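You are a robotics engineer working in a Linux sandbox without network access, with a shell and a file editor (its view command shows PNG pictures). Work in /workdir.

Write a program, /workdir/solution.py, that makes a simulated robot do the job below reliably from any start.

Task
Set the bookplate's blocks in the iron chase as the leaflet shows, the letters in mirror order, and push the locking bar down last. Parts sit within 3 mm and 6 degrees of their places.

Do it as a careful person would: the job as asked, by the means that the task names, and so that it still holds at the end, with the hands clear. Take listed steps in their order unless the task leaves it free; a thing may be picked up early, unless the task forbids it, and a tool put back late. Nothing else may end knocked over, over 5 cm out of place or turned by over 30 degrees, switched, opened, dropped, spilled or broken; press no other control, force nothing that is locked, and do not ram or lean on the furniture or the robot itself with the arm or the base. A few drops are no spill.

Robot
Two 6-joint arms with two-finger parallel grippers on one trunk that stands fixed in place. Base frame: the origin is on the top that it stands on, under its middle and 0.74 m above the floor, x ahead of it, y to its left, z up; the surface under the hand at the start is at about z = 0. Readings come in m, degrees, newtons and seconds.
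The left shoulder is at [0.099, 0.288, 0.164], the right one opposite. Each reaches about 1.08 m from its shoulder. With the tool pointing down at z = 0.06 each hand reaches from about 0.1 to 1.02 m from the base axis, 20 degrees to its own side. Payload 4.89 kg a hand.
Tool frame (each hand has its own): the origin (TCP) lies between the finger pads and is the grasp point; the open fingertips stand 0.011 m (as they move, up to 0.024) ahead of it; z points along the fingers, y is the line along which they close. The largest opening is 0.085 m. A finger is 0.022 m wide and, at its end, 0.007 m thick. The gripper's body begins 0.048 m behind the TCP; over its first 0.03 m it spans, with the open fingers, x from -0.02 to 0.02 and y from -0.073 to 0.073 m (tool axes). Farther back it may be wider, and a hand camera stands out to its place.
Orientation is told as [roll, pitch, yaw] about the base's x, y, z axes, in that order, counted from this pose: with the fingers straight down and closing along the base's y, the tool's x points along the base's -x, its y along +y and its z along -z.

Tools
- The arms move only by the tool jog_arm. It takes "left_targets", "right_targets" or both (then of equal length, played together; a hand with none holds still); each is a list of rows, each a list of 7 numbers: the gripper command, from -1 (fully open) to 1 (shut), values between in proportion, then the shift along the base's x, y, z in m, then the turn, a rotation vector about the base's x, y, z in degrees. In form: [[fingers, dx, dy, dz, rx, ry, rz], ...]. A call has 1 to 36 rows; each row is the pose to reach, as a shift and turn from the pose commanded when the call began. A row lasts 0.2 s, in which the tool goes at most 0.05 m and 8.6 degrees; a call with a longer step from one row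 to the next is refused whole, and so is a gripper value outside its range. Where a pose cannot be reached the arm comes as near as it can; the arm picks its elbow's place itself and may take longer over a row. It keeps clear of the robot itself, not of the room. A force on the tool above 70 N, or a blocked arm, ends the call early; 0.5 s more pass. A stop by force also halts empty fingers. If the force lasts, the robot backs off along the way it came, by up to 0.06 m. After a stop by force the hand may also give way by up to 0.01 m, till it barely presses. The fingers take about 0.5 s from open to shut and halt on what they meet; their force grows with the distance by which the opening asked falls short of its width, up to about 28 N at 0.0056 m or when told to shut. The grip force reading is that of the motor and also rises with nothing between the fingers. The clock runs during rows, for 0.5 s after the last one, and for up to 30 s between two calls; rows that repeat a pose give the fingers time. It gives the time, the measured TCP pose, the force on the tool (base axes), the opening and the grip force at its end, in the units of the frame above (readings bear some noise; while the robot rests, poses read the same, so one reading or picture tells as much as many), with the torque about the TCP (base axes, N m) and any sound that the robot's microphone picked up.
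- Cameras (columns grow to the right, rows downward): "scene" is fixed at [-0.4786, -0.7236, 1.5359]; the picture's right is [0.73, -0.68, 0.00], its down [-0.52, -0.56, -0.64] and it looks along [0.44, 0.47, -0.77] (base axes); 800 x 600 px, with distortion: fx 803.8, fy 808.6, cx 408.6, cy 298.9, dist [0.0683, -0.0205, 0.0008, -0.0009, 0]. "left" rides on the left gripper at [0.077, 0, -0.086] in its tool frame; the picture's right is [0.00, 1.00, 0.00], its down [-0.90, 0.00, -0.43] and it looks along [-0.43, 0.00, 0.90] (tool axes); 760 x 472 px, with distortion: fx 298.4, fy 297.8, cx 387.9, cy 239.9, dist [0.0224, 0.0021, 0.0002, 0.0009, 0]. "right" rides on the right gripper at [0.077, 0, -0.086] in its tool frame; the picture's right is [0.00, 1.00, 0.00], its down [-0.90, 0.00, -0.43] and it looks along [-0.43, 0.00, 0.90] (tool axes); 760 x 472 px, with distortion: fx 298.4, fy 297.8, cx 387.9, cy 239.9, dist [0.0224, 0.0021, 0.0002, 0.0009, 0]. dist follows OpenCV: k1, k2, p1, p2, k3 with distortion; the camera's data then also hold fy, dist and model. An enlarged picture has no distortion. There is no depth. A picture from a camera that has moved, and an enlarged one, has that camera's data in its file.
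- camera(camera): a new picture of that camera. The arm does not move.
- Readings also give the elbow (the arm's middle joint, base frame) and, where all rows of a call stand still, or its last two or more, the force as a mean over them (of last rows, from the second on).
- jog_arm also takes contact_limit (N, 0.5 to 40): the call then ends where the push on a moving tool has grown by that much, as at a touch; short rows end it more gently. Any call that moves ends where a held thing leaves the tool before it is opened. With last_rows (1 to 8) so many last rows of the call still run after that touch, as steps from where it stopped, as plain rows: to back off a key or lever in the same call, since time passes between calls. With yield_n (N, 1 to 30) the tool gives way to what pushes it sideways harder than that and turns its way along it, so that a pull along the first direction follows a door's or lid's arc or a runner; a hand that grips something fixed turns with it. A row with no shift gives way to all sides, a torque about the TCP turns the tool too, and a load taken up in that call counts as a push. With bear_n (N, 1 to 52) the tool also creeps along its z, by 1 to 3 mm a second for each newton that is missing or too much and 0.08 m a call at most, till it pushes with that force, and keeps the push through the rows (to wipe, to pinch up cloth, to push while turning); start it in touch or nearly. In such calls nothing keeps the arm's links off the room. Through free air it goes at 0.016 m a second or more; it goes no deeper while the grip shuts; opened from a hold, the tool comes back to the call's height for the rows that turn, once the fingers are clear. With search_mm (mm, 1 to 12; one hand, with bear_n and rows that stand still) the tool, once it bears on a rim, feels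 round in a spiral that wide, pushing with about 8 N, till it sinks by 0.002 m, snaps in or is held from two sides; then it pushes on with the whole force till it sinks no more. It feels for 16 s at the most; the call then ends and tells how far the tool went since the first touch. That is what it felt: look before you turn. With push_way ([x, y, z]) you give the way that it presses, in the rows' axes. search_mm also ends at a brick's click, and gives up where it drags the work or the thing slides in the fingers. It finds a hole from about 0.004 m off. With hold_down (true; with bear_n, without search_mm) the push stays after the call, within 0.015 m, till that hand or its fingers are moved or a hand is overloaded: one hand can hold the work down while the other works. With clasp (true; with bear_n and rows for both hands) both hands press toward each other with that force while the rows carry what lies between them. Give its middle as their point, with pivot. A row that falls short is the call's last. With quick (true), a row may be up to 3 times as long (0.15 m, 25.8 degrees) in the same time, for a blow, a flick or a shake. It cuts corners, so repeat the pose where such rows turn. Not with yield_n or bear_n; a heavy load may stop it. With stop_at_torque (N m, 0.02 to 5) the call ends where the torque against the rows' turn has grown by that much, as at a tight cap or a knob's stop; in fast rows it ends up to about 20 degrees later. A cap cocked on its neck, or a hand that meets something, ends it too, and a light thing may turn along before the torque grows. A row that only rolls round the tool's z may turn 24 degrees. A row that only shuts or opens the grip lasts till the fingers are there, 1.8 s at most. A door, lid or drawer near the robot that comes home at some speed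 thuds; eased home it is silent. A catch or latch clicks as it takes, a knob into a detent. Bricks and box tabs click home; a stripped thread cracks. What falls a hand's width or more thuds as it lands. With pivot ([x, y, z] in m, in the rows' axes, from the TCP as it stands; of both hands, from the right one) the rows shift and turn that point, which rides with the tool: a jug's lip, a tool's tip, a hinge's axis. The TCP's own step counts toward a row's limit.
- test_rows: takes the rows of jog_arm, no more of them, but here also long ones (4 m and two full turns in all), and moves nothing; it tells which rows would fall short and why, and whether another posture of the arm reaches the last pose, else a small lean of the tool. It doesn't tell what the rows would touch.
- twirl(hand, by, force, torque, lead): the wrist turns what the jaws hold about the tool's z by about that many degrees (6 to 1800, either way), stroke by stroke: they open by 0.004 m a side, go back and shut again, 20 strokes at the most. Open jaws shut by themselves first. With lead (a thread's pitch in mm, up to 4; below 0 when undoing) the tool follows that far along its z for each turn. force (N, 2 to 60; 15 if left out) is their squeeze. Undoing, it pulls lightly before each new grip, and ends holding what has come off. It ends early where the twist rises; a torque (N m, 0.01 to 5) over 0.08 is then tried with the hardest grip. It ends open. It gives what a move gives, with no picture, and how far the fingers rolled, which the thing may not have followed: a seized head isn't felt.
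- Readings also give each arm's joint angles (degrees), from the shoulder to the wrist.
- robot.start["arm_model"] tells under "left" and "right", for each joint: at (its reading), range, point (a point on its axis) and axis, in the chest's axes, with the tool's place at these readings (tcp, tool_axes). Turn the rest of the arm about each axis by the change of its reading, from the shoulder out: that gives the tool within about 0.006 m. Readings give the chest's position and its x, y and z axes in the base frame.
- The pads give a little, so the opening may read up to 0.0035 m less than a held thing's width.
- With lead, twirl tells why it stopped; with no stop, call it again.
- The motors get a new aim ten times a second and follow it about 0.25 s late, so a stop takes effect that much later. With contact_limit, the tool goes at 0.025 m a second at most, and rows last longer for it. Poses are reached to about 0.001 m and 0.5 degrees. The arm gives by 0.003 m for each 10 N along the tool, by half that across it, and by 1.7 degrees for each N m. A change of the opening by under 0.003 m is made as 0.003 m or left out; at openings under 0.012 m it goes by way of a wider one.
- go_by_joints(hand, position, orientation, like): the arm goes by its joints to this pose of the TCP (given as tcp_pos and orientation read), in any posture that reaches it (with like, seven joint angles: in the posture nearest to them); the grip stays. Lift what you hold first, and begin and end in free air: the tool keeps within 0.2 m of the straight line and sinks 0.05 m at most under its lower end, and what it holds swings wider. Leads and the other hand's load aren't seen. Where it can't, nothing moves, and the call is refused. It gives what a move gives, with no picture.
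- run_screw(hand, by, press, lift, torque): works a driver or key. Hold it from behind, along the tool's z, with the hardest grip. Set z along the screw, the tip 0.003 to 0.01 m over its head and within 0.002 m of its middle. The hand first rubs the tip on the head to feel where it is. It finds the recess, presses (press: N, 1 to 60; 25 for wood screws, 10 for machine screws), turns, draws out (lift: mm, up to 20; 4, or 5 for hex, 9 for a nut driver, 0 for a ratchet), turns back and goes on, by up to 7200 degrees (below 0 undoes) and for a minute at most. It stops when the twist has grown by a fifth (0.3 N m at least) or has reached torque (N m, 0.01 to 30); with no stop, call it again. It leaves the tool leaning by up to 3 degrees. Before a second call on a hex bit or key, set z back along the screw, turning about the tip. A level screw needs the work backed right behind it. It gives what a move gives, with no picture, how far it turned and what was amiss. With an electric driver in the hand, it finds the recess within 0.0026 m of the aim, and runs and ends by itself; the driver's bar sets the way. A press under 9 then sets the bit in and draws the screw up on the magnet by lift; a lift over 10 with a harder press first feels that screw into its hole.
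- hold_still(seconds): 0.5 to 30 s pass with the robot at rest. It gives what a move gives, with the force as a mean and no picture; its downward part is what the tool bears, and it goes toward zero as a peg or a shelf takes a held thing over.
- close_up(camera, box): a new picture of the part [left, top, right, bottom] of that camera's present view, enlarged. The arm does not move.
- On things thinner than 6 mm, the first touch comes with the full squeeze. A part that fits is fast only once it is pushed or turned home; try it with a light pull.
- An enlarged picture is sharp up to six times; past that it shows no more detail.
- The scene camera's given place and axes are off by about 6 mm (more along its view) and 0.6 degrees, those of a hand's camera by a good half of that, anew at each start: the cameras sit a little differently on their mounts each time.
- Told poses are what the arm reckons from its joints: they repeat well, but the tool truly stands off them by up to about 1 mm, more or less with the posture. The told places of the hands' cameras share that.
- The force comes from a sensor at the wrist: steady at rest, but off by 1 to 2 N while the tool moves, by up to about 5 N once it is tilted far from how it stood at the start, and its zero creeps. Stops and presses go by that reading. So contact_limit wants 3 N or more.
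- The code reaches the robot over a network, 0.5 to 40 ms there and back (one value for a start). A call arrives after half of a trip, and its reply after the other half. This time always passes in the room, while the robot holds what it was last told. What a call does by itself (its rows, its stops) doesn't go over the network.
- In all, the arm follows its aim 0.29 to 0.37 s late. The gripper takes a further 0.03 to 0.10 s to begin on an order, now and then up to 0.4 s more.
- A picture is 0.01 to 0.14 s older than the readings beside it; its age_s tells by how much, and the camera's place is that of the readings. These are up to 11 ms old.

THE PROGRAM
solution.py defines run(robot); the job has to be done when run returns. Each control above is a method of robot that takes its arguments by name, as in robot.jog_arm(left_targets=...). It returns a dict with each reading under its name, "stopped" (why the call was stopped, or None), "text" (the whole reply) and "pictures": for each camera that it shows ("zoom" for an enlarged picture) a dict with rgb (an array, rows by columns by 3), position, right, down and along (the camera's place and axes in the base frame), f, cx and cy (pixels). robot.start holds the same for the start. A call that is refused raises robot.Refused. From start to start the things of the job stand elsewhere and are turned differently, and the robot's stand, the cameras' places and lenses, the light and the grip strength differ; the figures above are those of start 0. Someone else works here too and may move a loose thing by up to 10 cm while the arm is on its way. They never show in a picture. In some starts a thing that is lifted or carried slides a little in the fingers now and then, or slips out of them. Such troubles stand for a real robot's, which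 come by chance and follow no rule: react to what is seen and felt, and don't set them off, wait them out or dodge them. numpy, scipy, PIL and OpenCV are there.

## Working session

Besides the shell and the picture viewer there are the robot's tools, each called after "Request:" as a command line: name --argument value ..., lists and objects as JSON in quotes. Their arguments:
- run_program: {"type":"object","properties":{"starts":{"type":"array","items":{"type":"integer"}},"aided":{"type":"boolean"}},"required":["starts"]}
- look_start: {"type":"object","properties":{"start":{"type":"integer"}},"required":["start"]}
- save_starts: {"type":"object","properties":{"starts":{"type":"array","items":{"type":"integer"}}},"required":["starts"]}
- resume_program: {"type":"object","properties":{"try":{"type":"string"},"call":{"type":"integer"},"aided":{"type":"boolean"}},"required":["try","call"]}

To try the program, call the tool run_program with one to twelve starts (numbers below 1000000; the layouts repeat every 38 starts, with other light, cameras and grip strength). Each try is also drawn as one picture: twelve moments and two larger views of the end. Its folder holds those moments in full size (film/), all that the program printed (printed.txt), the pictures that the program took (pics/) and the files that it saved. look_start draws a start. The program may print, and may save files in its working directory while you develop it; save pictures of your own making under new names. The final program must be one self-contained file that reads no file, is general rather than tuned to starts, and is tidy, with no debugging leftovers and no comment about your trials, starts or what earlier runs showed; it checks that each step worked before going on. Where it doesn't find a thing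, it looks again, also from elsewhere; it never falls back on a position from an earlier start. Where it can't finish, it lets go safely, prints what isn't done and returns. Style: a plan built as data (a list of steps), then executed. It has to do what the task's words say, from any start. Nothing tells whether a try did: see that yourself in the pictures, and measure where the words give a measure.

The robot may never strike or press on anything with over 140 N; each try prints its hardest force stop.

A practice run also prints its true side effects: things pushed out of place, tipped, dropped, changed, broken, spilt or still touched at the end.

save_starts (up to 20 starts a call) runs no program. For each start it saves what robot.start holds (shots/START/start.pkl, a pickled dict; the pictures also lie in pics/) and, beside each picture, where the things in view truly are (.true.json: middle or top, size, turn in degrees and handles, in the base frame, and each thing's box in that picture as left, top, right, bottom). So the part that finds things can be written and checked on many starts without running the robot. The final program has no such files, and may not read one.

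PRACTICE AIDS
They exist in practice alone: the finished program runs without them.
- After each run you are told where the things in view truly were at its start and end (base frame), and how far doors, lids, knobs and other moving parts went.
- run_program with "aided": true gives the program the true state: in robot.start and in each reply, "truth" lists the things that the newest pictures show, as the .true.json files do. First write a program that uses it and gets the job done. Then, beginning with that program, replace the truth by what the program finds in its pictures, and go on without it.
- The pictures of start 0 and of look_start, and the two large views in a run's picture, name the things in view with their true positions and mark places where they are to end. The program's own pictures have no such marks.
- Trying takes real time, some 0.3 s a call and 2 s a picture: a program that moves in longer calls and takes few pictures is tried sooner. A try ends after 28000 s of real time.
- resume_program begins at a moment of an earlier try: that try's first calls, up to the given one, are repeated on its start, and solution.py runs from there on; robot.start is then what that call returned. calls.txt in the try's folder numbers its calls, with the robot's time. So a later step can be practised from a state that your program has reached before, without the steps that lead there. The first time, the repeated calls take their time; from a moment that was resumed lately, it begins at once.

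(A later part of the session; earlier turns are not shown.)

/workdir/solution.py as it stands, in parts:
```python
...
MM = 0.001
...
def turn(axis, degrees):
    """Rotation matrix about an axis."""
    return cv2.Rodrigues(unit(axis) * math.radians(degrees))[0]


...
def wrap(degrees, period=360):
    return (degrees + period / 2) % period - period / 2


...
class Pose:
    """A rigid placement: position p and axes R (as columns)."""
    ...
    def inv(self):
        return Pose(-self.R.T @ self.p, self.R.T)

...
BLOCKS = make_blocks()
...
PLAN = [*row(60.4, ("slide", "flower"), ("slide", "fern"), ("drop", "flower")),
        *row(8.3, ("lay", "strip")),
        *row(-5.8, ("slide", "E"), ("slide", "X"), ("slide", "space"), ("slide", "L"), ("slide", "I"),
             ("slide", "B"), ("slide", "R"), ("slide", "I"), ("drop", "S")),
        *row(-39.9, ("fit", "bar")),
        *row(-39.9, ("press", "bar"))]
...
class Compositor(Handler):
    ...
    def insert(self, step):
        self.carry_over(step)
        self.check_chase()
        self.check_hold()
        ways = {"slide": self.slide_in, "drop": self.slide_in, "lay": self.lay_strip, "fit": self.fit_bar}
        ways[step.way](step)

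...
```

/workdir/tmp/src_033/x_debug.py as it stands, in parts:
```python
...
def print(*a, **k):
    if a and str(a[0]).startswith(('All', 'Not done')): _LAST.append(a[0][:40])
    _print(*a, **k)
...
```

Request:
run_program --starts '[134,172,142,143,144,145,146,147,148,149,151,152]'

```text
start 134: the program ran to its end; ended at 1586 s after 995 calls; force stops 0; side effects: none; picture: runs/033_start134/film.png
truly, at the start (base frame, m): iron chase middle [0.3, 0.022, 0.009], turned -98.0 degrees; letter e block middle [0.399, 0.168, 0.017], turned 155.0 degrees; letter x block middle [0.417, 0.376, 0.02], turned 180.0 degrees; blank space block middle [0.214, 0.263, 0.018], turned 10.0 degrees; letter l block middle [0.202, 0.404, 0.009], turned -108.0 degrees; letter i block middle [0.38, 0.235, 0.02], turned -33.0 degrees; letter b block middle [0.322, 0.342, 0.02], turned 48.0 degrees; letter r block middle [0.289, 0.41, 0.011], turned 71.0 degrees; letter i block middle [0.197, 0.336, 0.017], turned -77.0 degrees; letter s block middle [0.344, 0.185, 0.02], turned -36.0 degrees; fern block middle [0.478, -0.283, 0.018], turned 118.0 degrees; flower block middle [0.423, -0.177, 0.02], turned 78.0 degrees; flower block middle [0.386, -0.309, 0.018], turned 105.0 degrees; spacing strip middle [0.28, -0.2, 0.015], turned -92.0 degrees; locking bar middle [0.25, -0.338, 0.01], turned -4.0 degrees; bookplate leaflet middle [0.599, -0.001, 0.133], turned -91.0 degrees
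truly, at the end (base frame, m): iron chase middle [0.301, 0.022, 0.009], turned -98.0 degrees; letter e block middle [0.269, -0.044, 0.018], turned -98.0 degrees; letter x block middle [0.272, -0.023, 0.018], turned -98.0 degrees; blank space block middle [0.275, -0.005, 0.016], turned -98.0 degrees; letter l block middle [0.277, 0.011, 0.018], turned -98.0 degrees; letter i block middle [0.279, 0.025, 0.018], turned -98.0 degrees; letter b block middle [0.281, 0.042, 0.018], turned -98.0 degrees; letter r block middle [0.284, 0.063, 0.018], turned -98.0 degrees; letter i block middle [0.287, 0.079, 0.018], turned -98.0 degrees; letter s block middle [0.289, 0.093, 0.018], turned -98.0 degrees; fern block middle [0.335, 0.016, 0.018], turned -98.0 degrees; flower block middle [0.328, -0.037, 0.018], turned 82.0 degrees; flower block middle [0.343, 0.07, 0.018], turned 82.0 degrees; spacing strip middle [0.303, 0.021, 0.013], turned -98.0 degrees; locking bar middle [0.252, 0.029, 0.026], turned 82.0 degrees
Trying again: stopped in row 15 (left hand): the held thing left the tool; the commanded pose is now the measured one
Trying again: stopped in row 4 (left hand): the held thing left the tool; the commanded pose is now the measured one
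Trying again: stopped in row 7 (right hand): the held thing left the tool; the commanded pose is now the measured one
Trying again: stopped in row 3 (right hand): the held thing left the tool; the commanded pose is now the measured one
Trying again: the fingers missed the bar block
All blocks are set and the bar is locked.

start 172: the program ran to its end; ended at 1299 s after 813 calls; force stops 0; side effects: none; picture: runs/033_start172/film.png
truly, at the start (base frame, m): iron chase middle [0.3, 0.022, 0.009], turned -98.0 degrees; letter e block middle [0.399, 0.168, 0.017], turned 155.0 degrees; letter x block middle [0.417, 0.376, 0.02], turned 180.0 degrees; blank space block middle [0.214, 0.263, 0.018], turned 10.0 degrees; letter l block middle [0.202, 0.404, 0.009], turned -108.0 degrees; letter i block middle [0.38, 0.235, 0.02], turned -33.0 degrees; letter b block middle [0.322, 0.342, 0.02], turned 48.0 degrees; letter r block middle [0.289, 0.41, 0.011], turned 71.0 degrees; letter i block middle [0.197, 0.336, 0.017], turned -77.0 degrees; letter s block middle [0.344, 0.185, 0.02], turned -36.0 degrees; fern block middle [0.478, -0.283, 0.018], turned 118.0 degrees; flower block middle [0.423, -0.177, 0.02], turned 78.0 degrees; flower block middle [0.386, -0.309, 0.018], turned 105.0 degrees; spacing strip middle [0.28, -0.2, 0.015], turned -92.0 degrees; locking bar middle [0.25, -0.338, 0.01], turned -4.0 degrees; bookplate leaflet middle [0.599, -0.001, 0.133], turned -91.0 degrees
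truly, at the end (base frame, m): iron chase middle [0.301, 0.022, 0.009], turned -98.0 degrees; letter e block middle [0.269, -0.044, 0.018], turned -98.0 degrees; letter x block middle [0.272, -0.023, 0.018], turned -98.0 degrees; blank space block middle [0.275, -0.005, 0.016], turned -98.0 degrees; letter l block middle [0.277, 0.011, 0.018], turned -98.0 degrees; letter i block middle [0.279, 0.025, 0.018], turned -98.0 degrees; letter b block middle [0.282, 0.042, 0.018], turned -98.0 degrees; letter r block middle [0.285, 0.063, 0.018], turned -98.0 degrees; letter i block middle [0.287, 0.079, 0.018], turned -98.0 degrees; letter s block middle [0.289, 0.093, 0.018], turned -98.0 degrees; fern block middle [0.336, 0.016, 0.018], turned -98.0 degrees; flower block middle [0.328, -0.037, 0.018], turned 82.0 degrees; flower block middle [0.343, 0.07, 0.018], turned 82.0 degrees; spacing strip middle [0.303, 0.022, 0.013], turned -98.0 degrees; locking bar middle [0.252, 0.029, 0.026], turned 82.0 degrees
Trying again: the E block no longer lies where it did
Trying again: the L block no longer lies where it did
All blocks are set and the bar is locked.

start 142: the program ran to its end; ended at 1114 s after 685 calls; force stops 0; side effects: none; picture: runs/033_start142/film.png
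truly, at the start (base frame, m): iron chase middle [0.309, 0.005, 0.009], turned -159.0 degrees; letter e block middle [0.379, 0.282, 0.02], turned -46.0 degrees; letter i block middle [0.414, 0.142, 0.006], turned 6.0 degrees; letter b block middle [0.295, 0.147, 0.02], turned -104.0 degrees; letter r block middle [0.293, 0.322, 0.02], turned -125.0 degrees; letter i block middle [0.078, 0.275, 0.012], turned 177.0 degrees; letter s block middle [0.298, 0.193, 0.02], turned 84.0 degrees; fern block middle [0.302, -0.225, 0.02], turned -112.0 degrees; flower block middle [0.389, -0.258, 0.02], turned 121.0 degrees; flower block middle [0.283, -0.334, 0.02], turned 89.0 degrees; spacing strip middle [0.23, -0.239, 0.015], turned -93.0 degrees; locking bar middle [0.115, -0.301, 0.025], turned 171.0 degrees; bookplate leaflet middle [0.569, 0.005, 0.133], turned -88.0 degrees; block board middle [0.285, -0.241, 0.004], turned -91.0 degrees
truly, at the end (base frame, m): iron chase middle [0.309, 0.004, 0.009], turned -159.0 degrees; letter e block middle [0.236, 0.0, 0.018], turned -159.0 degrees; letter x block middle [0.256, 0.007, 0.018], turned -159.0 degrees; blank space block middle [0.273, 0.014, 0.016], turned 21.0 degrees; letter l block middle [0.287, 0.02, 0.018], turned -159.0 degrees; letter i block middle [0.352, 0.045, 0.018], turned 21.0 degrees; letter b block middle [0.316, 0.031, 0.018], turned -159.0 degrees; letter r block middle [0.336, 0.039, 0.018], turned -159.0 degrees; letter i block middle [0.301, 0.025, 0.018], turned -159.0 degrees; letter s block middle [0.365, 0.05, 0.018], turned -159.0 degrees; fern block middle [0.321, -0.028, 0.018], turned -159.0 degrees; flower block middle [0.371, -0.009, 0.018], turned -159.0 degrees; flower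 block middle [0.271, -0.048, 0.018], turned 21.0 degrees; spacing strip middle [0.309, 0.003, 0.013], turned -159.0 degrees; locking bar middle [0.291, 0.05, 0.026], turned -159.0 degrees
All blocks are set and the bar is locked.

start 143: the program ran to its end; ended at 936 s after 586 calls; force stops 0; side effects: none; picture: runs/033_start143/film.png
truly, at the start (base frame, m): iron chase middle [0.328, 0.041, 0.009], turned 24.0 degrees; letter e block middle [0.414, 0.384, 0.018], turned 31.0 degrees; letter x block middle [0.315, 0.357, 0.02], turned 147.0 degrees; blank space block middle [0.116, 0.206, 0.01], turned -31.0 degrees; letter l block middle [0.14, 0.301, 0.012], turned 124.0 degrees; letter i block middle [0.269, 0.203, 0.02], turned 101.0 degrees; letter b block middle [0.4, 0.306, 0.02], turned -94.0 degrees; letter r block middle [0.378, 0.184, 0.02], turned 90.0 degrees; letter i block middle [0.213, 0.279, 0.02], turned 178.0 degrees; letter s block middle [0.36, 0.232, 0.02], turned 22.0 degrees; fern block middle [0.326, -0.248, 0.02], turned 56.0 degrees; flower block middle [0.419, -0.235, 0.02], turned 1.0 degrees; flower block middle [0.433, -0.309, 0.018], turned -179.0 degrees; spacing strip middle [0.268, -0.195, 0.015], turned -94.0 degrees; locking bar middle [0.172, -0.219, 0.026], turned -62.0 degrees; bookplate leaflet middle [0.612, 0.102, 0.133], turned -93.0 degrees
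truly, at the end (base frame, m): iron chase middle [0.328, 0.041, 0.009], turned 24.0 degrees; letter e block middle [0.401, 0.049, 0.018], turned 24.0 degrees; letter x block middle [0.381, 0.04, 0.018], turned 24.0 degrees; blank space block middle [0.364, 0.033, 0.016], turned 24.0 degrees; letter l block middle [0.35, 0.026, 0.018], turned 24.0 degrees; letter i block middle [0.336, 0.021, 0.018], turned 24.0 degrees; letter b block middle [0.321, 0.014, 0.018], turned 24.0 degrees; letter r block middle [0.302, 0.005, 0.018], turned 24.0 degrees; letter i block middle [0.286, -0.001, 0.018], turned -156.0 degrees; letter s block middle [0.274, -0.007, 0.018], turned 24.0 degrees; fern block middle [0.314, 0.073, 0.018], turned 24.0 degrees; flower block middle [0.364, 0.095, 0.018], turned 24.0 degrees; flower block middle [0.265, 0.051, 0.018], turned -156.0 degrees; spacing strip middle [0.327, 0.043, 0.013], turned -156.0 degrees; locking bar middle [0.348, -0.004, 0.026], turned 24.0 degrees
All blocks are set and the bar is locked.

start 144: the program ran to its end; ended at 965 s after 612 calls; force stops 0; side effects: none; picture: runs/033_start144/film.png
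truly, at the start (base frame, m): iron chase middle [0.297, -0.061, 0.009], turned -90.0 degrees; letter e block middle [0.331, 0.243, 0.02], turned 96.0 degrees; letter x block middle [0.306, 0.128, 0.02], turned 119.0 degrees; blank space block middle [0.121, 0.143, 0.01], turned -117.0 degrees; letter l block middle [0.132, 0.239, 0.012], turned 30.0 degrees; letter i block middle [0.322, 0.19, 0.02], turned 176.0 degrees; letter b block middle [0.377, 0.153, 0.02], turned -168.0 degrees; letter r block middle [0.423, 0.248, 0.02], turned 118.0 degrees; letter s block middle [0.386, 0.075, 0.02], turned -79.0 degrees; fern block middle [0.37, -0.213, 0.02], turned -65.0 degrees; flower block middle [0.419, -0.29, 0.02], turned 88.0 degrees; flower block middle [0.437, -0.406, 0.019], turned -34.0 degrees; spacing strip middle [0.28, -0.3, 0.015], turned -92.0 degrees; locking bar middle [0.212, -0.388, 0.028], turned 87.0 degrees; bookplate leaflet middle [0.587, -0.113, 0.133], turned -90.0 degrees; type board middle [0.334, 0.18, 0.004], turned -95.0 degrees
truly, at the end (base frame, m): iron chase middle [0.297, -0.061, 0.009], turned -90.0 degrees; letter e block middle [0.275, -0.131, 0.018], turned -90.0 degrees; letter x block middle [0.275, -0.109, 0.018], turned -90.0 degrees; blank space block middle [0.275, -0.091, 0.016], turned -90.0 degrees; letter l block middle [0.275, -0.075, 0.018], turned -90.0 degrees; letter i block middle [0.275, -0.006, 0.018], turned 90.0 degrees; letter b block middle [0.275, -0.044, 0.018], turned -90.0 degrees; letter r block middle [0.275, -0.023, 0.018], turned -90.0 degrees; letter i block middle [0.275, -0.061, 0.018], turned -90.0 degrees; letter s block middle [0.275, 0.008, 0.018], turned -90.0 degrees; fern block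 middle [0.332, -0.062, 0.018], turned -90.0 degrees; flower block middle [0.332, -0.116, 0.018], turned 90.0 degrees; flower block middle [0.332, -0.008, 0.018], turned 90.0 degrees; spacing strip middle [0.299, -0.061, 0.013], turned -90.0 degrees; locking bar middle [0.248, -0.061, 0.026], turned 90.0 degrees
Trying again: the space block no longer lies where it did
All blocks are set and the bar is locked.

start 145: the program ran to its end; ended at 978 s after 631 calls; force stops 0; side effects: none; picture: runs/033_start145/film.png
truly, at the start (base frame, m): iron chase middle [0.328, 0.025, 0.009], turned -167.0 degrees; letter e block middle [0.422, 0.162, 0.01], turned 144.0 degrees; letter x block middle [0.292, 0.17, 0.017], turned 43.0 degrees; letter i block middle [0.299, 0.246, 0.02], turned -146.0 degrees; letter b block middle [0.354, 0.276, 0.02], turned 63.0 degrees; letter r block middle [0.382, 0.408, 0.011], turned 84.0 degrees; letter i block middle [0.227, 0.294, 0.02], turned -4.0 degrees; letter s block middle [0.306, 0.324, 0.02], turned -74.0 degrees; fern block middle [0.442, -0.157, 0.02], turned -173.0 degrees; flower block middle [0.426, -0.251, 0.02], turned 98.0 degrees; flower block middle [0.322, -0.292, 0.02], turned -125.0 degrees; spacing strip middle [0.268, -0.199, 0.015], turned -94.0 degrees; locking bar middle [0.162, -0.193, 0.024], turned 67.0 degrees; bookplate leaflet middle [0.623, -0.017, 0.133], turned -92.0 degrees; block board middle [0.323, -0.201, 0.004], turned -92.0 degrees; type board middle [0.327, 0.281, 0.004], turned -89.0 degrees
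truly, at the end (base frame, m): iron chase middle [0.328, 0.025, 0.009], turned -167.0 degrees; letter e block middle [0.255, 0.032, 0.018], turned -167.0 degrees; letter x block middle [0.276, 0.036, 0.018], turned -167.0 degrees; blank space block middle [0.294, 0.04, 0.016], turned 13.0 degrees; letter l block middle [0.309, 0.044, 0.018], turned -167.0 degrees; letter i block middle [0.377, 0.059, 0.018], turned -167.0 degrees; letter b block middle [0.339, 0.051, 0.018], turned -167.0 degrees; letter r block middle [0.36, 0.055, 0.018], turned -167.0 degrees; letter i block middle [0.323, 0.047, 0.018], turned 13.0 degrees; letter s block middle [0.39, 0.062, 0.018], turned -167.0 degrees; fern block middle [0.335, -0.009, 0.018], turned -167.0 degrees; flower block middle [0.282, -0.021, 0.018], turned -167.0 degrees; flower block middle [0.388, 0.003, 0.018], turned -167.0 degrees; spacing strip middle [0.328, 0.024, 0.013], turned 13.0 degrees; locking bar middle [0.317, 0.073, 0.026], turned -167.0 degrees
All blocks are set and the bar is locked.

start 146: the program ran to its end; ended at 1318 s after 840 calls; force stops 0; side effects: none; picture: runs/033_start146/film.png
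truly, at the start (base frame, m): iron chase middle [0.305, 0.063, 0.009], turned 167.0 degrees; letter e block middle [0.283, 0.323, 0.02], turned 4.0 degrees; letter x block middle [0.475, 0.248, 0.012], turned -4.0 degrees; blank space block middle [0.207, 0.256, 0.018], turned -178.0 degrees; letter l block middle [0.234, 0.343, 0.02], turned -51.0 degrees; letter i block middle [0.359, 0.205, 0.02], turned -105.0 degrees; letter b block middle [0.438, 0.312, 0.02], turned 154.0 degrees; letter r block middle [0.34, 0.386, 0.018], turned -51.0 degrees; letter s block middle [0.406, 0.375, 0.02], turned -162.0 degrees; fern block middle [0.431, -0.272, 0.02], turned -177.0 degrees; flower block middle [0.436, -0.138, 0.02], turned 32.0 degrees; flower block middle [0.354, -0.293, 0.02], turned 99.0 degrees; spacing strip middle [0.332, -0.16, 0.015], turned -81.0 degrees; locking bar middle [0.162, -0.245, 0.025], turned -155.0 degrees; bookplate leaflet middle [0.609, 0.074, 0.133], turned -94.0 degrees; block board middle [0.326, -0.198, 0.004], turned -80.0 degrees
truly, at the end (base frame, m): iron chase middle [0.305, 0.063, 0.009], turned 167.0 degrees; letter e block middle [0.242, 0.1, 0.018], turned 167.0 degrees; letter x block middle [0.263, 0.095, 0.018], turned 167.0 degrees; blank space block middle [0.281, 0.091, 0.016], turned 167.0 degrees; letter l block middle [0.296, 0.088, 0.018], turned 167.0 degrees; letter i block middle [0.363, 0.072, 0.018], turned 167.0 degrees; letter b block middle [0.326, 0.081, 0.018], turned 167.0 degrees; letter r block middle [0.347, 0.076, 0.018], turned 167.0 degrees; letter i block middle [0.31, 0.084, 0.018], turned -13.0 degrees; letter s block middle [0.377, 0.069, 0.018], turned 167.0 degrees; fern block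 middle [0.296, 0.029, 0.018], turned 167.0 degrees; flower block middle [0.244, 0.041, 0.018], turned -13.0 degrees; flower block middle [0.349, 0.017, 0.018], turned 167.0 degrees; spacing strip middle [0.304, 0.061, 0.013], turned 167.0 degrees; locking bar middle [0.316, 0.111, 0.026], turned 167.0 degrees
Trying again: stopped in row 13 (right hand): the held thing left the tool; the commanded pose is now the measured one
Trying again: stopped in row 7 (right hand): the held thing left the tool; the commanded pose is now the measured one
Trying again: the strip block met nothing at its place
Trying again: stopped in row 7 (left hand): the held thing left the tool; the commanded pose is now the measured one
All blocks are set and the bar is locked.

start 147: the program ran to its end; ended at 1594 s after 963 calls; force stops 0; side effects: none; picture: runs/033_start147/film.png
truly, at the start (base frame, m): iron chase middle [0.279, -0.028, 0.009], turned -82.0 degrees; letter e block middle [0.302, 0.355, 0.01], turned -84.0 degrees; letter x block middle [0.429, 0.214, 0.02], turned -81.0 degrees; blank space block middle [0.131, 0.219, 0.01], turned 24.0 degrees; letter l block middle [0.124, 0.289, 0.012], turned 125.0 degrees; letter i block middle [0.462, 0.159, 0.006], turned 19.0 degrees; letter b block middle [0.359, 0.118, 0.017], turned 157.0 degrees; letter r block middle [0.372, 0.178, 0.02], turned -39.0 degrees; letter i block middle [0.181, 0.301, 0.012], turned -165.0 degrees; letter s block middle [0.255, 0.337, 0.018], turned 136.0 degrees; fern block middle [0.347, -0.25, 0.02], turned -85.0 degrees; flower block middle [0.421, -0.232, 0.02], turned -163.0 degrees; flower block middle [0.429, -0.344, 0.02], turned 105.0 degrees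; spacing strip middle [0.278, -0.24, 0.015], turned -81.0 degrees; locking bar middle [0.162, -0.319, 0.025], turned 166.0 degrees; bookplate leaflet middle [0.613, -0.005, 0.133], turned -94.0 degrees
truly, at the end (base frame, m): iron chase middle [0.283, -0.027, 0.009], turned -82.0 degrees; letter e block middle [0.271, -0.099, 0.018], turned -82.0 degrees; letter x block middle [0.268, -0.078, 0.018], turned -82.0 degrees; blank space block middle [0.265, -0.06, 0.016], turned -82.0 degrees; letter l block middle [0.263, -0.044, 0.018], turned -82.0 degrees; letter i block middle [0.253, 0.024, 0.018], turned -82.0 degrees; letter b block middle [0.258, -0.013, 0.018], turned -82.0 degrees; letter r block middle [0.255, 0.008, 0.018], turned -82.0 degrees; letter i block middle [0.261, -0.029, 0.018], turned 98.0 degrees; letter s block middle [0.25, 0.038, 0.018], turned -82.0 degrees; fern block middle [0.317, -0.022, 0.018], turned -82.0 degrees; flower block middle [0.325, -0.076, 0.018], turned -82.0 degrees; flower block middle [0.309, 0.031, 0.018], turned 98.0 degrees; spacing strip middle [0.284, -0.026, 0.013], turned -82.0 degrees; locking bar middle [0.234, -0.034, 0.026], turned -82.0 degrees
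Trying again: stopped in row 2 (right hand): the held thing left the tool; the commanded pose is now the measured one
Trying again: stopped in row 7 (left hand): the held thing left the tool; the commanded pose is now the measured one
Trying again: stopped in row 3 (left hand): the held thing left the tool; the commanded pose is now the measured one
Trying again: the S block no longer lies where it did
Trying again: stopped in row 6 (right hand): the held thing left the tool; the commanded pose is now the measured one
All blocks are set and the bar is locked.

start 148: the program ran to its end; ended at 1251 s after 767 calls; force stops 0; side effects: none; picture: runs/033_start148/film.png
truly, at the start (base frame, m): iron chase middle [0.328, 0.052, 0.009], turned -82.0 degrees; letter e block middle [0.331, 0.276, 0.02], turned -87.0 degrees; letter x block middle [0.388, 0.208, 0.02], turned 160.0 degrees; blank space block middle [0.146, 0.232, 0.01], turned 172.0 degrees; letter l block middle [0.186, 0.375, 0.009], turned 50.0 degrees; letter i block middle [0.352, 0.347, 0.02], turned -109.0 degrees; letter b block middle [0.442, 0.305, 0.02], turned 140.0 degrees; letter r block middle [0.458, 0.244, 0.017], turned 74.0 degrees; letter i block middle [0.238, 0.307, 0.02], turned 105.0 degrees; letter s block middle [0.303, 0.2, 0.02], turned -175.0 degrees; fern block middle [0.355, -0.162, 0.02], turned -131.0 degrees; flower block middle [0.469, -0.227, 0.019], turned 141.0 degrees; flower block middle [0.392, -0.309, 0.018], turned 74.0 degrees; spacing strip middle [0.28, -0.2, 0.015], turned -92.0 degrees; locking bar middle [0.14, -0.26, 0.02], turned -94.0 degrees; bookplate leaflet middle [0.593, 0.047, 0.133], turned -91.0 degrees
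truly, at the end (base frame, m): iron chase middle [0.328, 0.052, 0.009], turned -82.0 degrees; letter e block middle [0.316, -0.02, 0.018], turned -82.0 degrees; letter x block middle [0.313, 0.001, 0.018], turned -82.0 degrees; blank space block middle [0.31, 0.02, 0.016], turned 98.0 degrees; letter l block middle [0.308, 0.035, 0.018], turned -82.0 degrees; letter i block middle [0.306, 0.05, 0.018], turned -82.0 degrees; letter b block middle [0.304, 0.066, 0.018], turned -82.0 degrees; letter r block middle [0.301, 0.087, 0.018], turned -82.0 degrees; letter i block middle [0.299, 0.104, 0.018], turned 98.0 degrees; letter s block middle [0.297, 0.117, 0.018], turned -82.0 degrees; fern block middle [0.363, 0.056, 0.018], turned -82.0 degrees; flower block middle [0.356, 0.11, 0.018], turned 98.0 degrees; flower block middle [0.37, 0.003, 0.018], turned 98.0 degrees; spacing strip middle [0.33, 0.052, 0.013], turned -82.0 degrees; locking bar middle [0.279, 0.045, 0.026], turned -82.0 degrees
Trying again: the flower block no longer lies where it did
Trying again: something is in the way of the bar block
All blocks are set and the bar is locked.

start 149: the program ran to its end; ended at 1010 s after 620 calls; force stops 0; side effects: none; picture: runs/033_start149/film.png
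truly, at the start (base frame, m): iron chase middle [0.289, 0.063, 0.009], turned 166.0 degrees; letter e block middle [0.341, 0.216, 0.02], turned 76.0 degrees; letter x block middle [0.399, 0.342, 0.02], turned -97.0 degrees; letter l block middle [0.161, 0.321, 0.012], turned 36.0 degrees; letter i block middle [0.264, 0.224, 0.02], turned -162.0 degrees; letter b block middle [0.417, 0.256, 0.02], turned -170.0 degrees; letter r block middle [0.331, 0.311, 0.02], turned 17.0 degrees; letter i block middle [0.246, 0.347, 0.02], turned 63.0 degrees; letter s block middle [0.455, 0.201, 0.017], turned -89.0 degrees; fern block middle [0.363, -0.13, 0.02], turned 140.0 degrees; flower block middle [0.457, -0.122, 0.02], turned 0.0 degrees; flower block middle [0.443, -0.214, 0.02], turned 162.0 degrees; spacing strip middle [0.327, -0.271, 0.015], turned 56.0 degrees; locking bar middle [0.139, -0.224, 0.02], turned 62.0 degrees; bookplate leaflet middle [0.6, 0.037, 0.133], turned -89.0 degrees; type board middle [0.325, 0.28, 0.004], turned -90.0 degrees
truly, at the end (base frame, m): iron chase middle [0.289, 0.063, 0.009], turned 166.0 degrees; letter e block middle [0.228, 0.102, 0.018], turned 166.0 degrees; letter x block middle [0.248, 0.096, 0.018], turned 166.0 degrees; blank space block middle [0.266, 0.092, 0.016], turned -14.0 degrees; letter l block middle [0.281, 0.088, 0.018], turned 166.0 degrees; letter i block middle [0.348, 0.071, 0.018], turned 166.0 degrees; letter b block middle [0.311, 0.08, 0.018], turned 166.0 degrees; letter r block middle [0.332, 0.075, 0.018], turned 166.0 degrees; letter i block middle [0.295, 0.084, 0.018], turned -14.0 degrees; letter s block middle [0.362, 0.067, 0.018], turned 166.0 degrees; fern block middle [0.28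, 0.029, 0.018], turned 166.0 degrees; flower block middle [0.228, 0.043, 0.018], turned -14.0 degrees; flower block middle [0.333, 0.016, 0.018], turned 166.0 degrees; spacing strip middle [0.289, 0.061, 0.013], turned 166.0 degrees; locking bar middle [0.302, 0.111, 0.026], turned 166.0 degrees
All blocks are set and the bar is locked.

start 151: the program ran to its end; ended at 1070 s after 673 calls; force stops 0; side effects: none; picture: runs/033_start151/film.png
truly, at the start (base frame, m): iron chase middle [0.375, 0.019, 0.009], turned 89.0 degrees; letter e block middle [0.354, 0.257, 0.02], turned 147.0 degrees; letter x block middle [0.419, 0.288, 0.02], turned -57.0 degrees; blank space block middle [0.248, 0.246, 0.018], turned 98.0 degrees; letter l block middle [0.212, 0.391, 0.017], turned 4.0 degrees; letter i block middle [0.345, 0.197, 0.02], turned -45.0 degrees; letter b block middle [0.424, 0.155, 0.01], turned 57.0 degrees; letter r block middle [0.27, 0.339, 0.02], turned 115.0 degrees; letter s block middle [0.276, 0.2, 0.02], turned -5.0 degrees; fern block middle [0.472, -0.307, 0.018], turned 112.0 degrees; flower block middle [0.449, -0.123, 0.02], turned 158.0 degrees; flower block middle [0.417, -0.22, 0.02], turned -171.0 degrees; spacing strip middle [0.28, -0.2, 0.015], turned -92.0 degrees; locking bar middle [0.18, -0.2, 0.026], turned 142.0 degrees; bookplate leaflet middle [0.611, 0.057, 0.133], turned -92.0 degrees; block board middle [0.335, -0.2, 0.004], turned -90.0 degrees
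truly, at the end (base frame, m): iron chase middle [0.374, 0.019, 0.009], turned 89.0 degrees; letter e block middle [0.398, 0.089, 0.018], turned 89.0 degrees; letter x block middle [0.397, 0.067, 0.018], turned 89.0 degrees; blank space block middle [0.397, 0.049, 0.016], turned 89.0 degrees; letter l block middle [0.397, 0.033, 0.018], turned 89.0 degrees; letter i block middle [0.397, 0.019, 0.018], turned -91.0 degrees; letter b block middle [0.397, 0.002, 0.018], turned 89.0 degrees; letter r block middle [0.396, -0.019, 0.018], turned 89.0 degrees; letter i block middle [0.396, -0.036, 0.018], turned 89.0 degrees; letter s block middle [0.396, -0.05, 0.018], turned 89.0 degrees; fern block middle [0.34, 0.02, 0.018], turned 89.0 degrees; flower block middle [0.34, 0.074, 0.018], turned -91.0 degrees; flower block middle [0.339, -0.034, 0.018], turned -91.0 degrees; spacing strip middle [0.373, 0.019, 0.013], turned -91.0 degrees; locking bar middle [0.424, 0.019, 0.026], turned 89.0 degrees
Trying again: the L block no longer lies where it did
All blocks are set and the bar is locked.

start 152: the program ran to its end; ended at 1372 s after 844 calls; force stops 0; side effects: none; picture: runs/033_start152/film.png
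truly, at the start (base frame, m): iron chase middle [0.266, 0.028, 0.009], turned -76.0 degrees; letter e block middle [0.47, 0.224, 0.01], turned -4.0 degrees; letter x block middle [0.4, 0.209, 0.02], turned 18.0 degrees; blank space block middle [0.154, 0.251, 0.01], turned -26.0 degrees; letter l block middle [0.206, 0.291, 0.02], turned 170.0 degrees; letter i block middle [0.409, 0.273, 0.02], turned -78.0 degrees; letter b block middle [0.27, 0.152, 0.01], turned -81.0 degrees; letter r block middle [0.432, 0.369, 0.02], turned -114.0 degrees; letter i block middle [0.243, 0.342, 0.02], turned 121.0 degrees; letter s block middle [0.326, 0.254, 0.02], turned 35.0 degrees; fern block middle [0.426, -0.202, 0.02], turned -84.0 degrees; flower block middle [0.417, -0.112, 0.02], turned 79.0 degrees; flower block middle [0.429, -0.313, 0.017], turned -67.0 degrees; spacing strip middle [0.273, -0.226, 0.015], turned 83.0 degrees; locking bar middle [0.145, -0.205, 0.025], turned 17.0 degrees; bookplate leaflet middle [0.598, 0.05, 0.133], turned -95.0 degrees
truly, at the end (base frame, m): iron chase middle [0.266, 0.028, 0.009], turned -76.0 degrees; letter e block middle [0.262, -0.045, 0.018], turned -76.0 degrees; letter x block middle [0.257, -0.024, 0.018], turned -76.0 degrees; blank space block middle [0.252, -0.007, 0.016], turned -76.0 degrees; letter l block middle [0.248, 0.008, 0.018], turned -76.0 degrees; letter i block middle [0.231, 0.076, 0.018], turned -76.0 degrees; letter b block middle [0.24, 0.038, 0.018], turned -76.0 degrees; letter r block middle [0.235, 0.059, 0.018], turned -76.0 degrees; letter i block middle [0.245, 0.023, 0.018], turned 104.0 degrees; letter s block middle [0.227, 0.089, 0.018], turned -76.0 degrees; fern block middle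 [0.3, 0.036, 0.018], turned -76.0 degrees; flower block middle [0.313, -0.016, 0.018], turned 104.0 degrees; flower block middle [0.286, 0.089, 0.018], turned -76.0 degrees; spacing strip middle [0.268, 0.028, 0.013], turned 104.0 degrees; locking bar middle [0.218, 0.015, 0.026], turned 104.0 degrees
Trying again: the fingers missed the E block
All blocks are set and the bar is locked.
```

```bash
cd /workdir && cat > tmp/check033.py <<'E'
import sys; sys.path.insert(0,'/workdir')
from rec import *
# true end poses (mm, deg): chase; E X space L I B R I S fern flower flower strip bar
D={
134:"301 22 -98;269 -44 -98;272 -23 -98;275 -5 -98;277 11 -98;279 25 -98;281 42 -98;284 63 -98;287 79 -98;289 93 -98;335 16 -98;328 -37 82;343 70 82;303 21 -98;252 29 82",
172:"301 22 -98;269 -44 -98;272 -23 -98;275 -5 -98;277 11 -98;279 25 -98;282 42 -98;285 63 -98;287 79 -98;289 93 -98;336 16 -98;328 -37 82;343 70 82;303 22 -98;252 29 82",
142:"309 4 -159;236 0 -159;256 7 -159;273 14 21;287 20 -159;352 45 21;316 31 -159;336 39 -159;301 25 -159;365 50 -159;321 -28 -159;371 -9 -159;271 -48 21;309 3 -159;291 50 -159",
143:"328 41 24;401 49 24;381 40 24;364 33 24;350 26 24;336 21 24;321 14 24;302 5 24;286 -1 -156;274 -7 24;314 73 24;364 95 24;265 51 -156;327 43 -156;348 -4 24",
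144:"297 -61 -90;275 -131 -90;275 -109 -90;275 -91 -90;275 -75 -90;275 -6 90;275 -44 -90;275 -23 -90;275 -61 -90;275 8 -90;332 -62 -90;332 -116 90;332 -8 90;299 -61 -90;248 -61 90",
145:"328 25 -167;255 32 -167;276 36 -167;294 40 13;309 44 -167;377 59 -167;339 51 -167;360 55 -167;323 47 13;390 62 -167;335 -9 -167;282 -21 -167;388 3 -167;328 24 13;317 73 -167",
146:"305 63 167;242 100 167;263 95 167;281 91 167;296 88 167;363 72 167;326 81 167;347 76 167;310 84 -13;377 69 167;296 29 167;244 41 -13;349 17 167;304 61 167;316 111 167",
147:"283 -27 -82;271 -99 -82;268 -78 -82;265 -60 -82;263 -44 -82;253 24 -82;258 -13 -82;255 8 -82;261 -29 98;250 38 -82;317 -22 -82;325 -76 -82;309 31 98;284 -26 -82;234 -34 -82",
148:"328 52 -82;316 -20 -82;313 1 -82;310 20 98;308 35 -82;306 50 -82;304 66 -82;301 87 -82;299 104 98;297 117 -82;363 56 -82;356 110 98;370 3 98;330 52 -82;279 45 -82",
149:"289 63 166;228 102 166;248 96 166;266 92 -14;281 88 166;348 71 166;311 80 166;332 75 166;295 84 -14;362 67 166;280 29 166;228 43 -14;333 16 166;289 61 166;302 111 166",
151:"374 19 89;398 89 89;397 67 89;397 49 89;397 33 89;397 19 -91;397 2 89;396 -19 89;396 -36 89;396 -50 89;340 20 89;340 74 -91;339 -34 -91;373 19 -91;424 19 89",
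152:"266 28 -76;262 -45 -76;257 -24 -76;252 -7 -76;248 8 -76;231 76 -76;240 38 -76;235 59 -76;245 23 104;227 89 -76;300 36 -76;313 -16 104;286 89 -76;268 28 104;218 15 104"}
N="E X space L I B R I S fern flower flower strip bar".split()
for s,t in D.items():
    r=np.array([x.split() for x in t.split(';')],float); ch=Pose([*r[0,:2]*MM,0],turn(Z,r[0,2])); e=[];a=[];used=set()
    for n,(x,y,w) in zip(N,r[1:]):
        uv=ch.inv()(np.array([x,y,0])*MM)[:2]
        d,k=min((np.linalg.norm(uv-[st.u,st.v])/MM,k) for k,st in enumerate(PLAN[:-1]) if st.block.name==n); used.add(k); e.append(d)
        dw=abs(wrap(w-r[0,2])); a.append(min(dw,180-dw) if BLOCKS[n].two_way else dw)
    print(s,'places filled',len(used),'worst %.1f mm (%s), %.0f deg'%(max(e),N[int(np.argmax(e))],max(a)))
E
python3 tmp/check033.py; cmp solution.py tmp/final_033.py && cmp solution.py runs/033_start152/solution.py && echo same; grep -nE "open\(|pickle|np\.load|imread|imwrite|truth|debug|TODO" solution.py; grep -nE "^import|^from|print\(" solution.py; sed -n 1,24p solution.py; cat runs/033_start*/printed.txt | sed -E 's/stopped in row [0-9]+ \([a-z]+ hand\): //' | cut -c1-70 | sort | uniq -c; grep -lc "left the tool" runs/033_start*/printed.txt
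```

```text
134 places filled 14 worst 2.0 mm (S), 0 deg
172 places filled 14 worst 2.0 mm (S), 0 deg
142 places filled 14 worst 1.7 mm (B), 0 deg
143 places filled 14 worst 1.8 mm (S), 0 deg
144 places filled 14 worst 1.7 mm (I), 0 deg
145 places filled 14 worst 1.8 mm (S), 0 deg
146 places filled 14 worst 2.0 mm (I), 0 deg
147 places filled 14 worst 1.7 mm (S), 0 deg
148 places filled 14 worst 2.1 mm (S), 0 deg
149 places filled 14 worst 1.4 mm (S), 0 deg
151 places filled 14 worst 2.0 mm (I), 0 deg
152 places filled 14 worst 1.9 mm (B), 0 deg
same
9:import collections
10:import functools
11:import itertools
12:import math
13:from dataclasses import dataclass
15:import cv2
16:import numpy as np
17:from scipy import ndimage
18:from scipy.spatial.distance import cdist
19:from scipy.spatial.transform import Rotation
2332:            print(f"The {steps[len(done)].block.name} block is not in its place.")
2397:                print(f"Trying again: {trouble}")
2419:            print(f"Stopped: {trouble}")
2421:    print("Not done: " + ", ".join(map(str, todo)) if todo else "All blocks are set and the bar is locked.")
"""Sets a bookplate's blocks in the iron chase and locks them with the bar.

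The job is the list of steps in PLAN. The hand cameras chart the table and tell the parts apart by
their shapes and reliefs. Each block is brought to its neighbours by touch, and the whole forme is
proofread from pictures after every step. When a step goes wrong, the robot empties its hands,
looks at everything anew and goes on from the first step that is not done.
"""

import collections
import functools
import itertools
import math
from dataclasses import dataclass

import cv2
import numpy as np
from scipy import ndimage
from scipy.spatial.distance import cdist
from scipy.spatial.transform import Rotation

MM = 0.001
X, Y, Z = np.eye(3)
TOOL_DOWN = np.diag([-1.0, 1.0, -1.0])

     12 All blocks are set and the bar is locked.
      1 Trying again: something is in the way of the bar block
      1 Trying again: the E block no longer lies where it did
      2 Trying again: the L block no longer lies where it did
      1 Trying again: the S block no longer lies where it did
      1 Trying again: the fingers missed the E block
      1 Trying again: the fingers missed the bar block
      1 Trying again: the flower block no longer lies where it did
     11 Trying again: the held thing left the tool; the commanded pose is now 
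      1 Trying again: the space block no longer lies where it did
      1 Trying again: the strip block met nothing at its place
runs/033_start134/printed.txt
runs/033_start146/printed.txt
runs/033_start147/printed.txt
```

```bash
cd /workdir && python3 - <<'E'
import glob,re
from PIL import Image, ImageDraw
S=[134,172,142,143,144,145,146,147,148,149,151,152]
W=Image.new('RGB',(1600,750))
for i,s in enumerate(S):
    f=sorted(glob.glob(f'runs/033_start{s}/pics/*_zoom.png'),key=lambda f:int(re.findall(r'(\d+)_zoom',f)[0]))[-1]
    im=Image.open(f).convert('RGB'); im.thumbnail((400,250)); ImageDraw.Draw(im).text((4,4),str(s),fill=(255,255,0)); W.paste(im,(i%4*400,i//4*250))
W.save('tmp/m.png')
E
```

```text
(no output)
```

View /workdir/tmp/m.png

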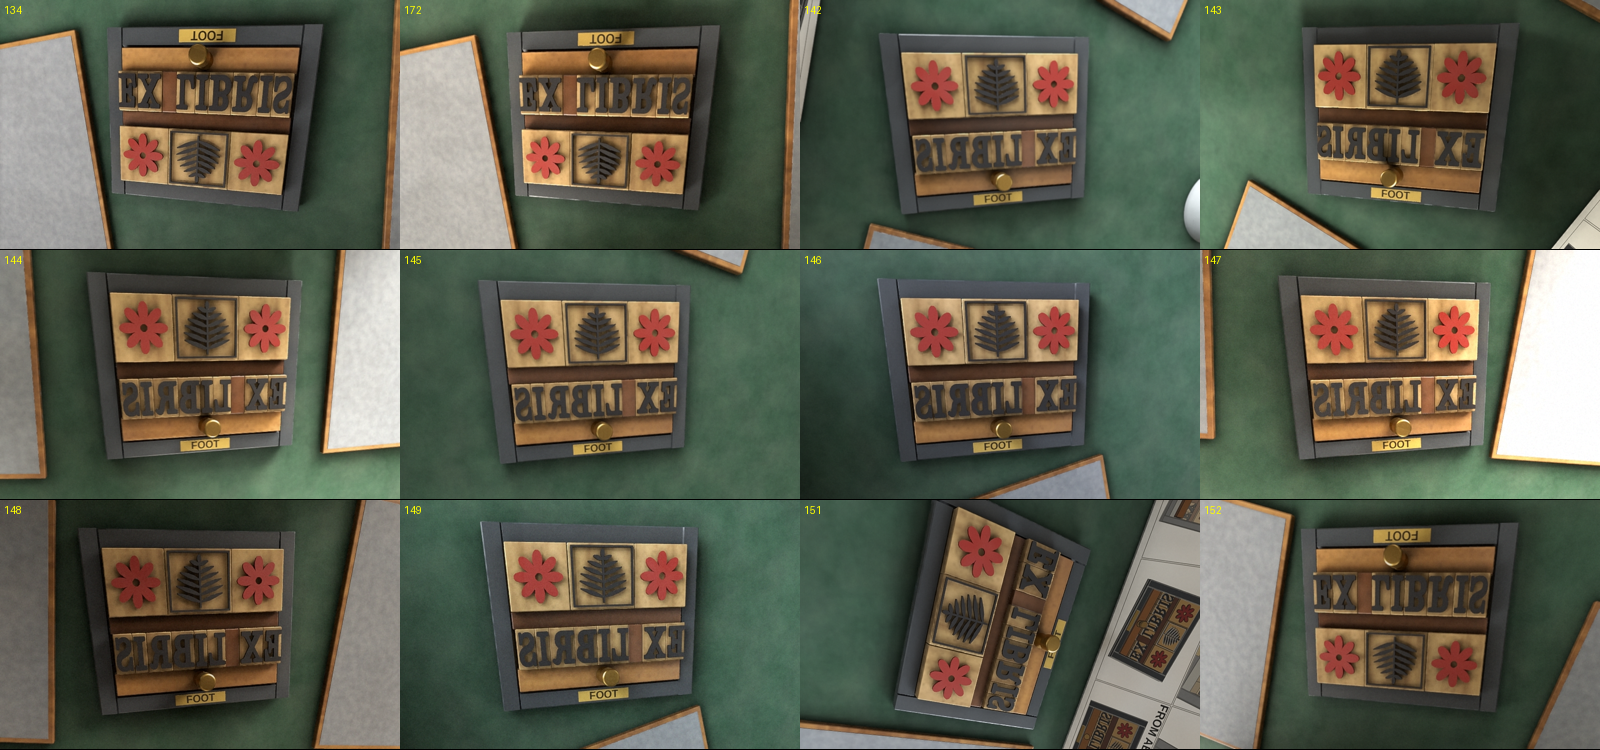

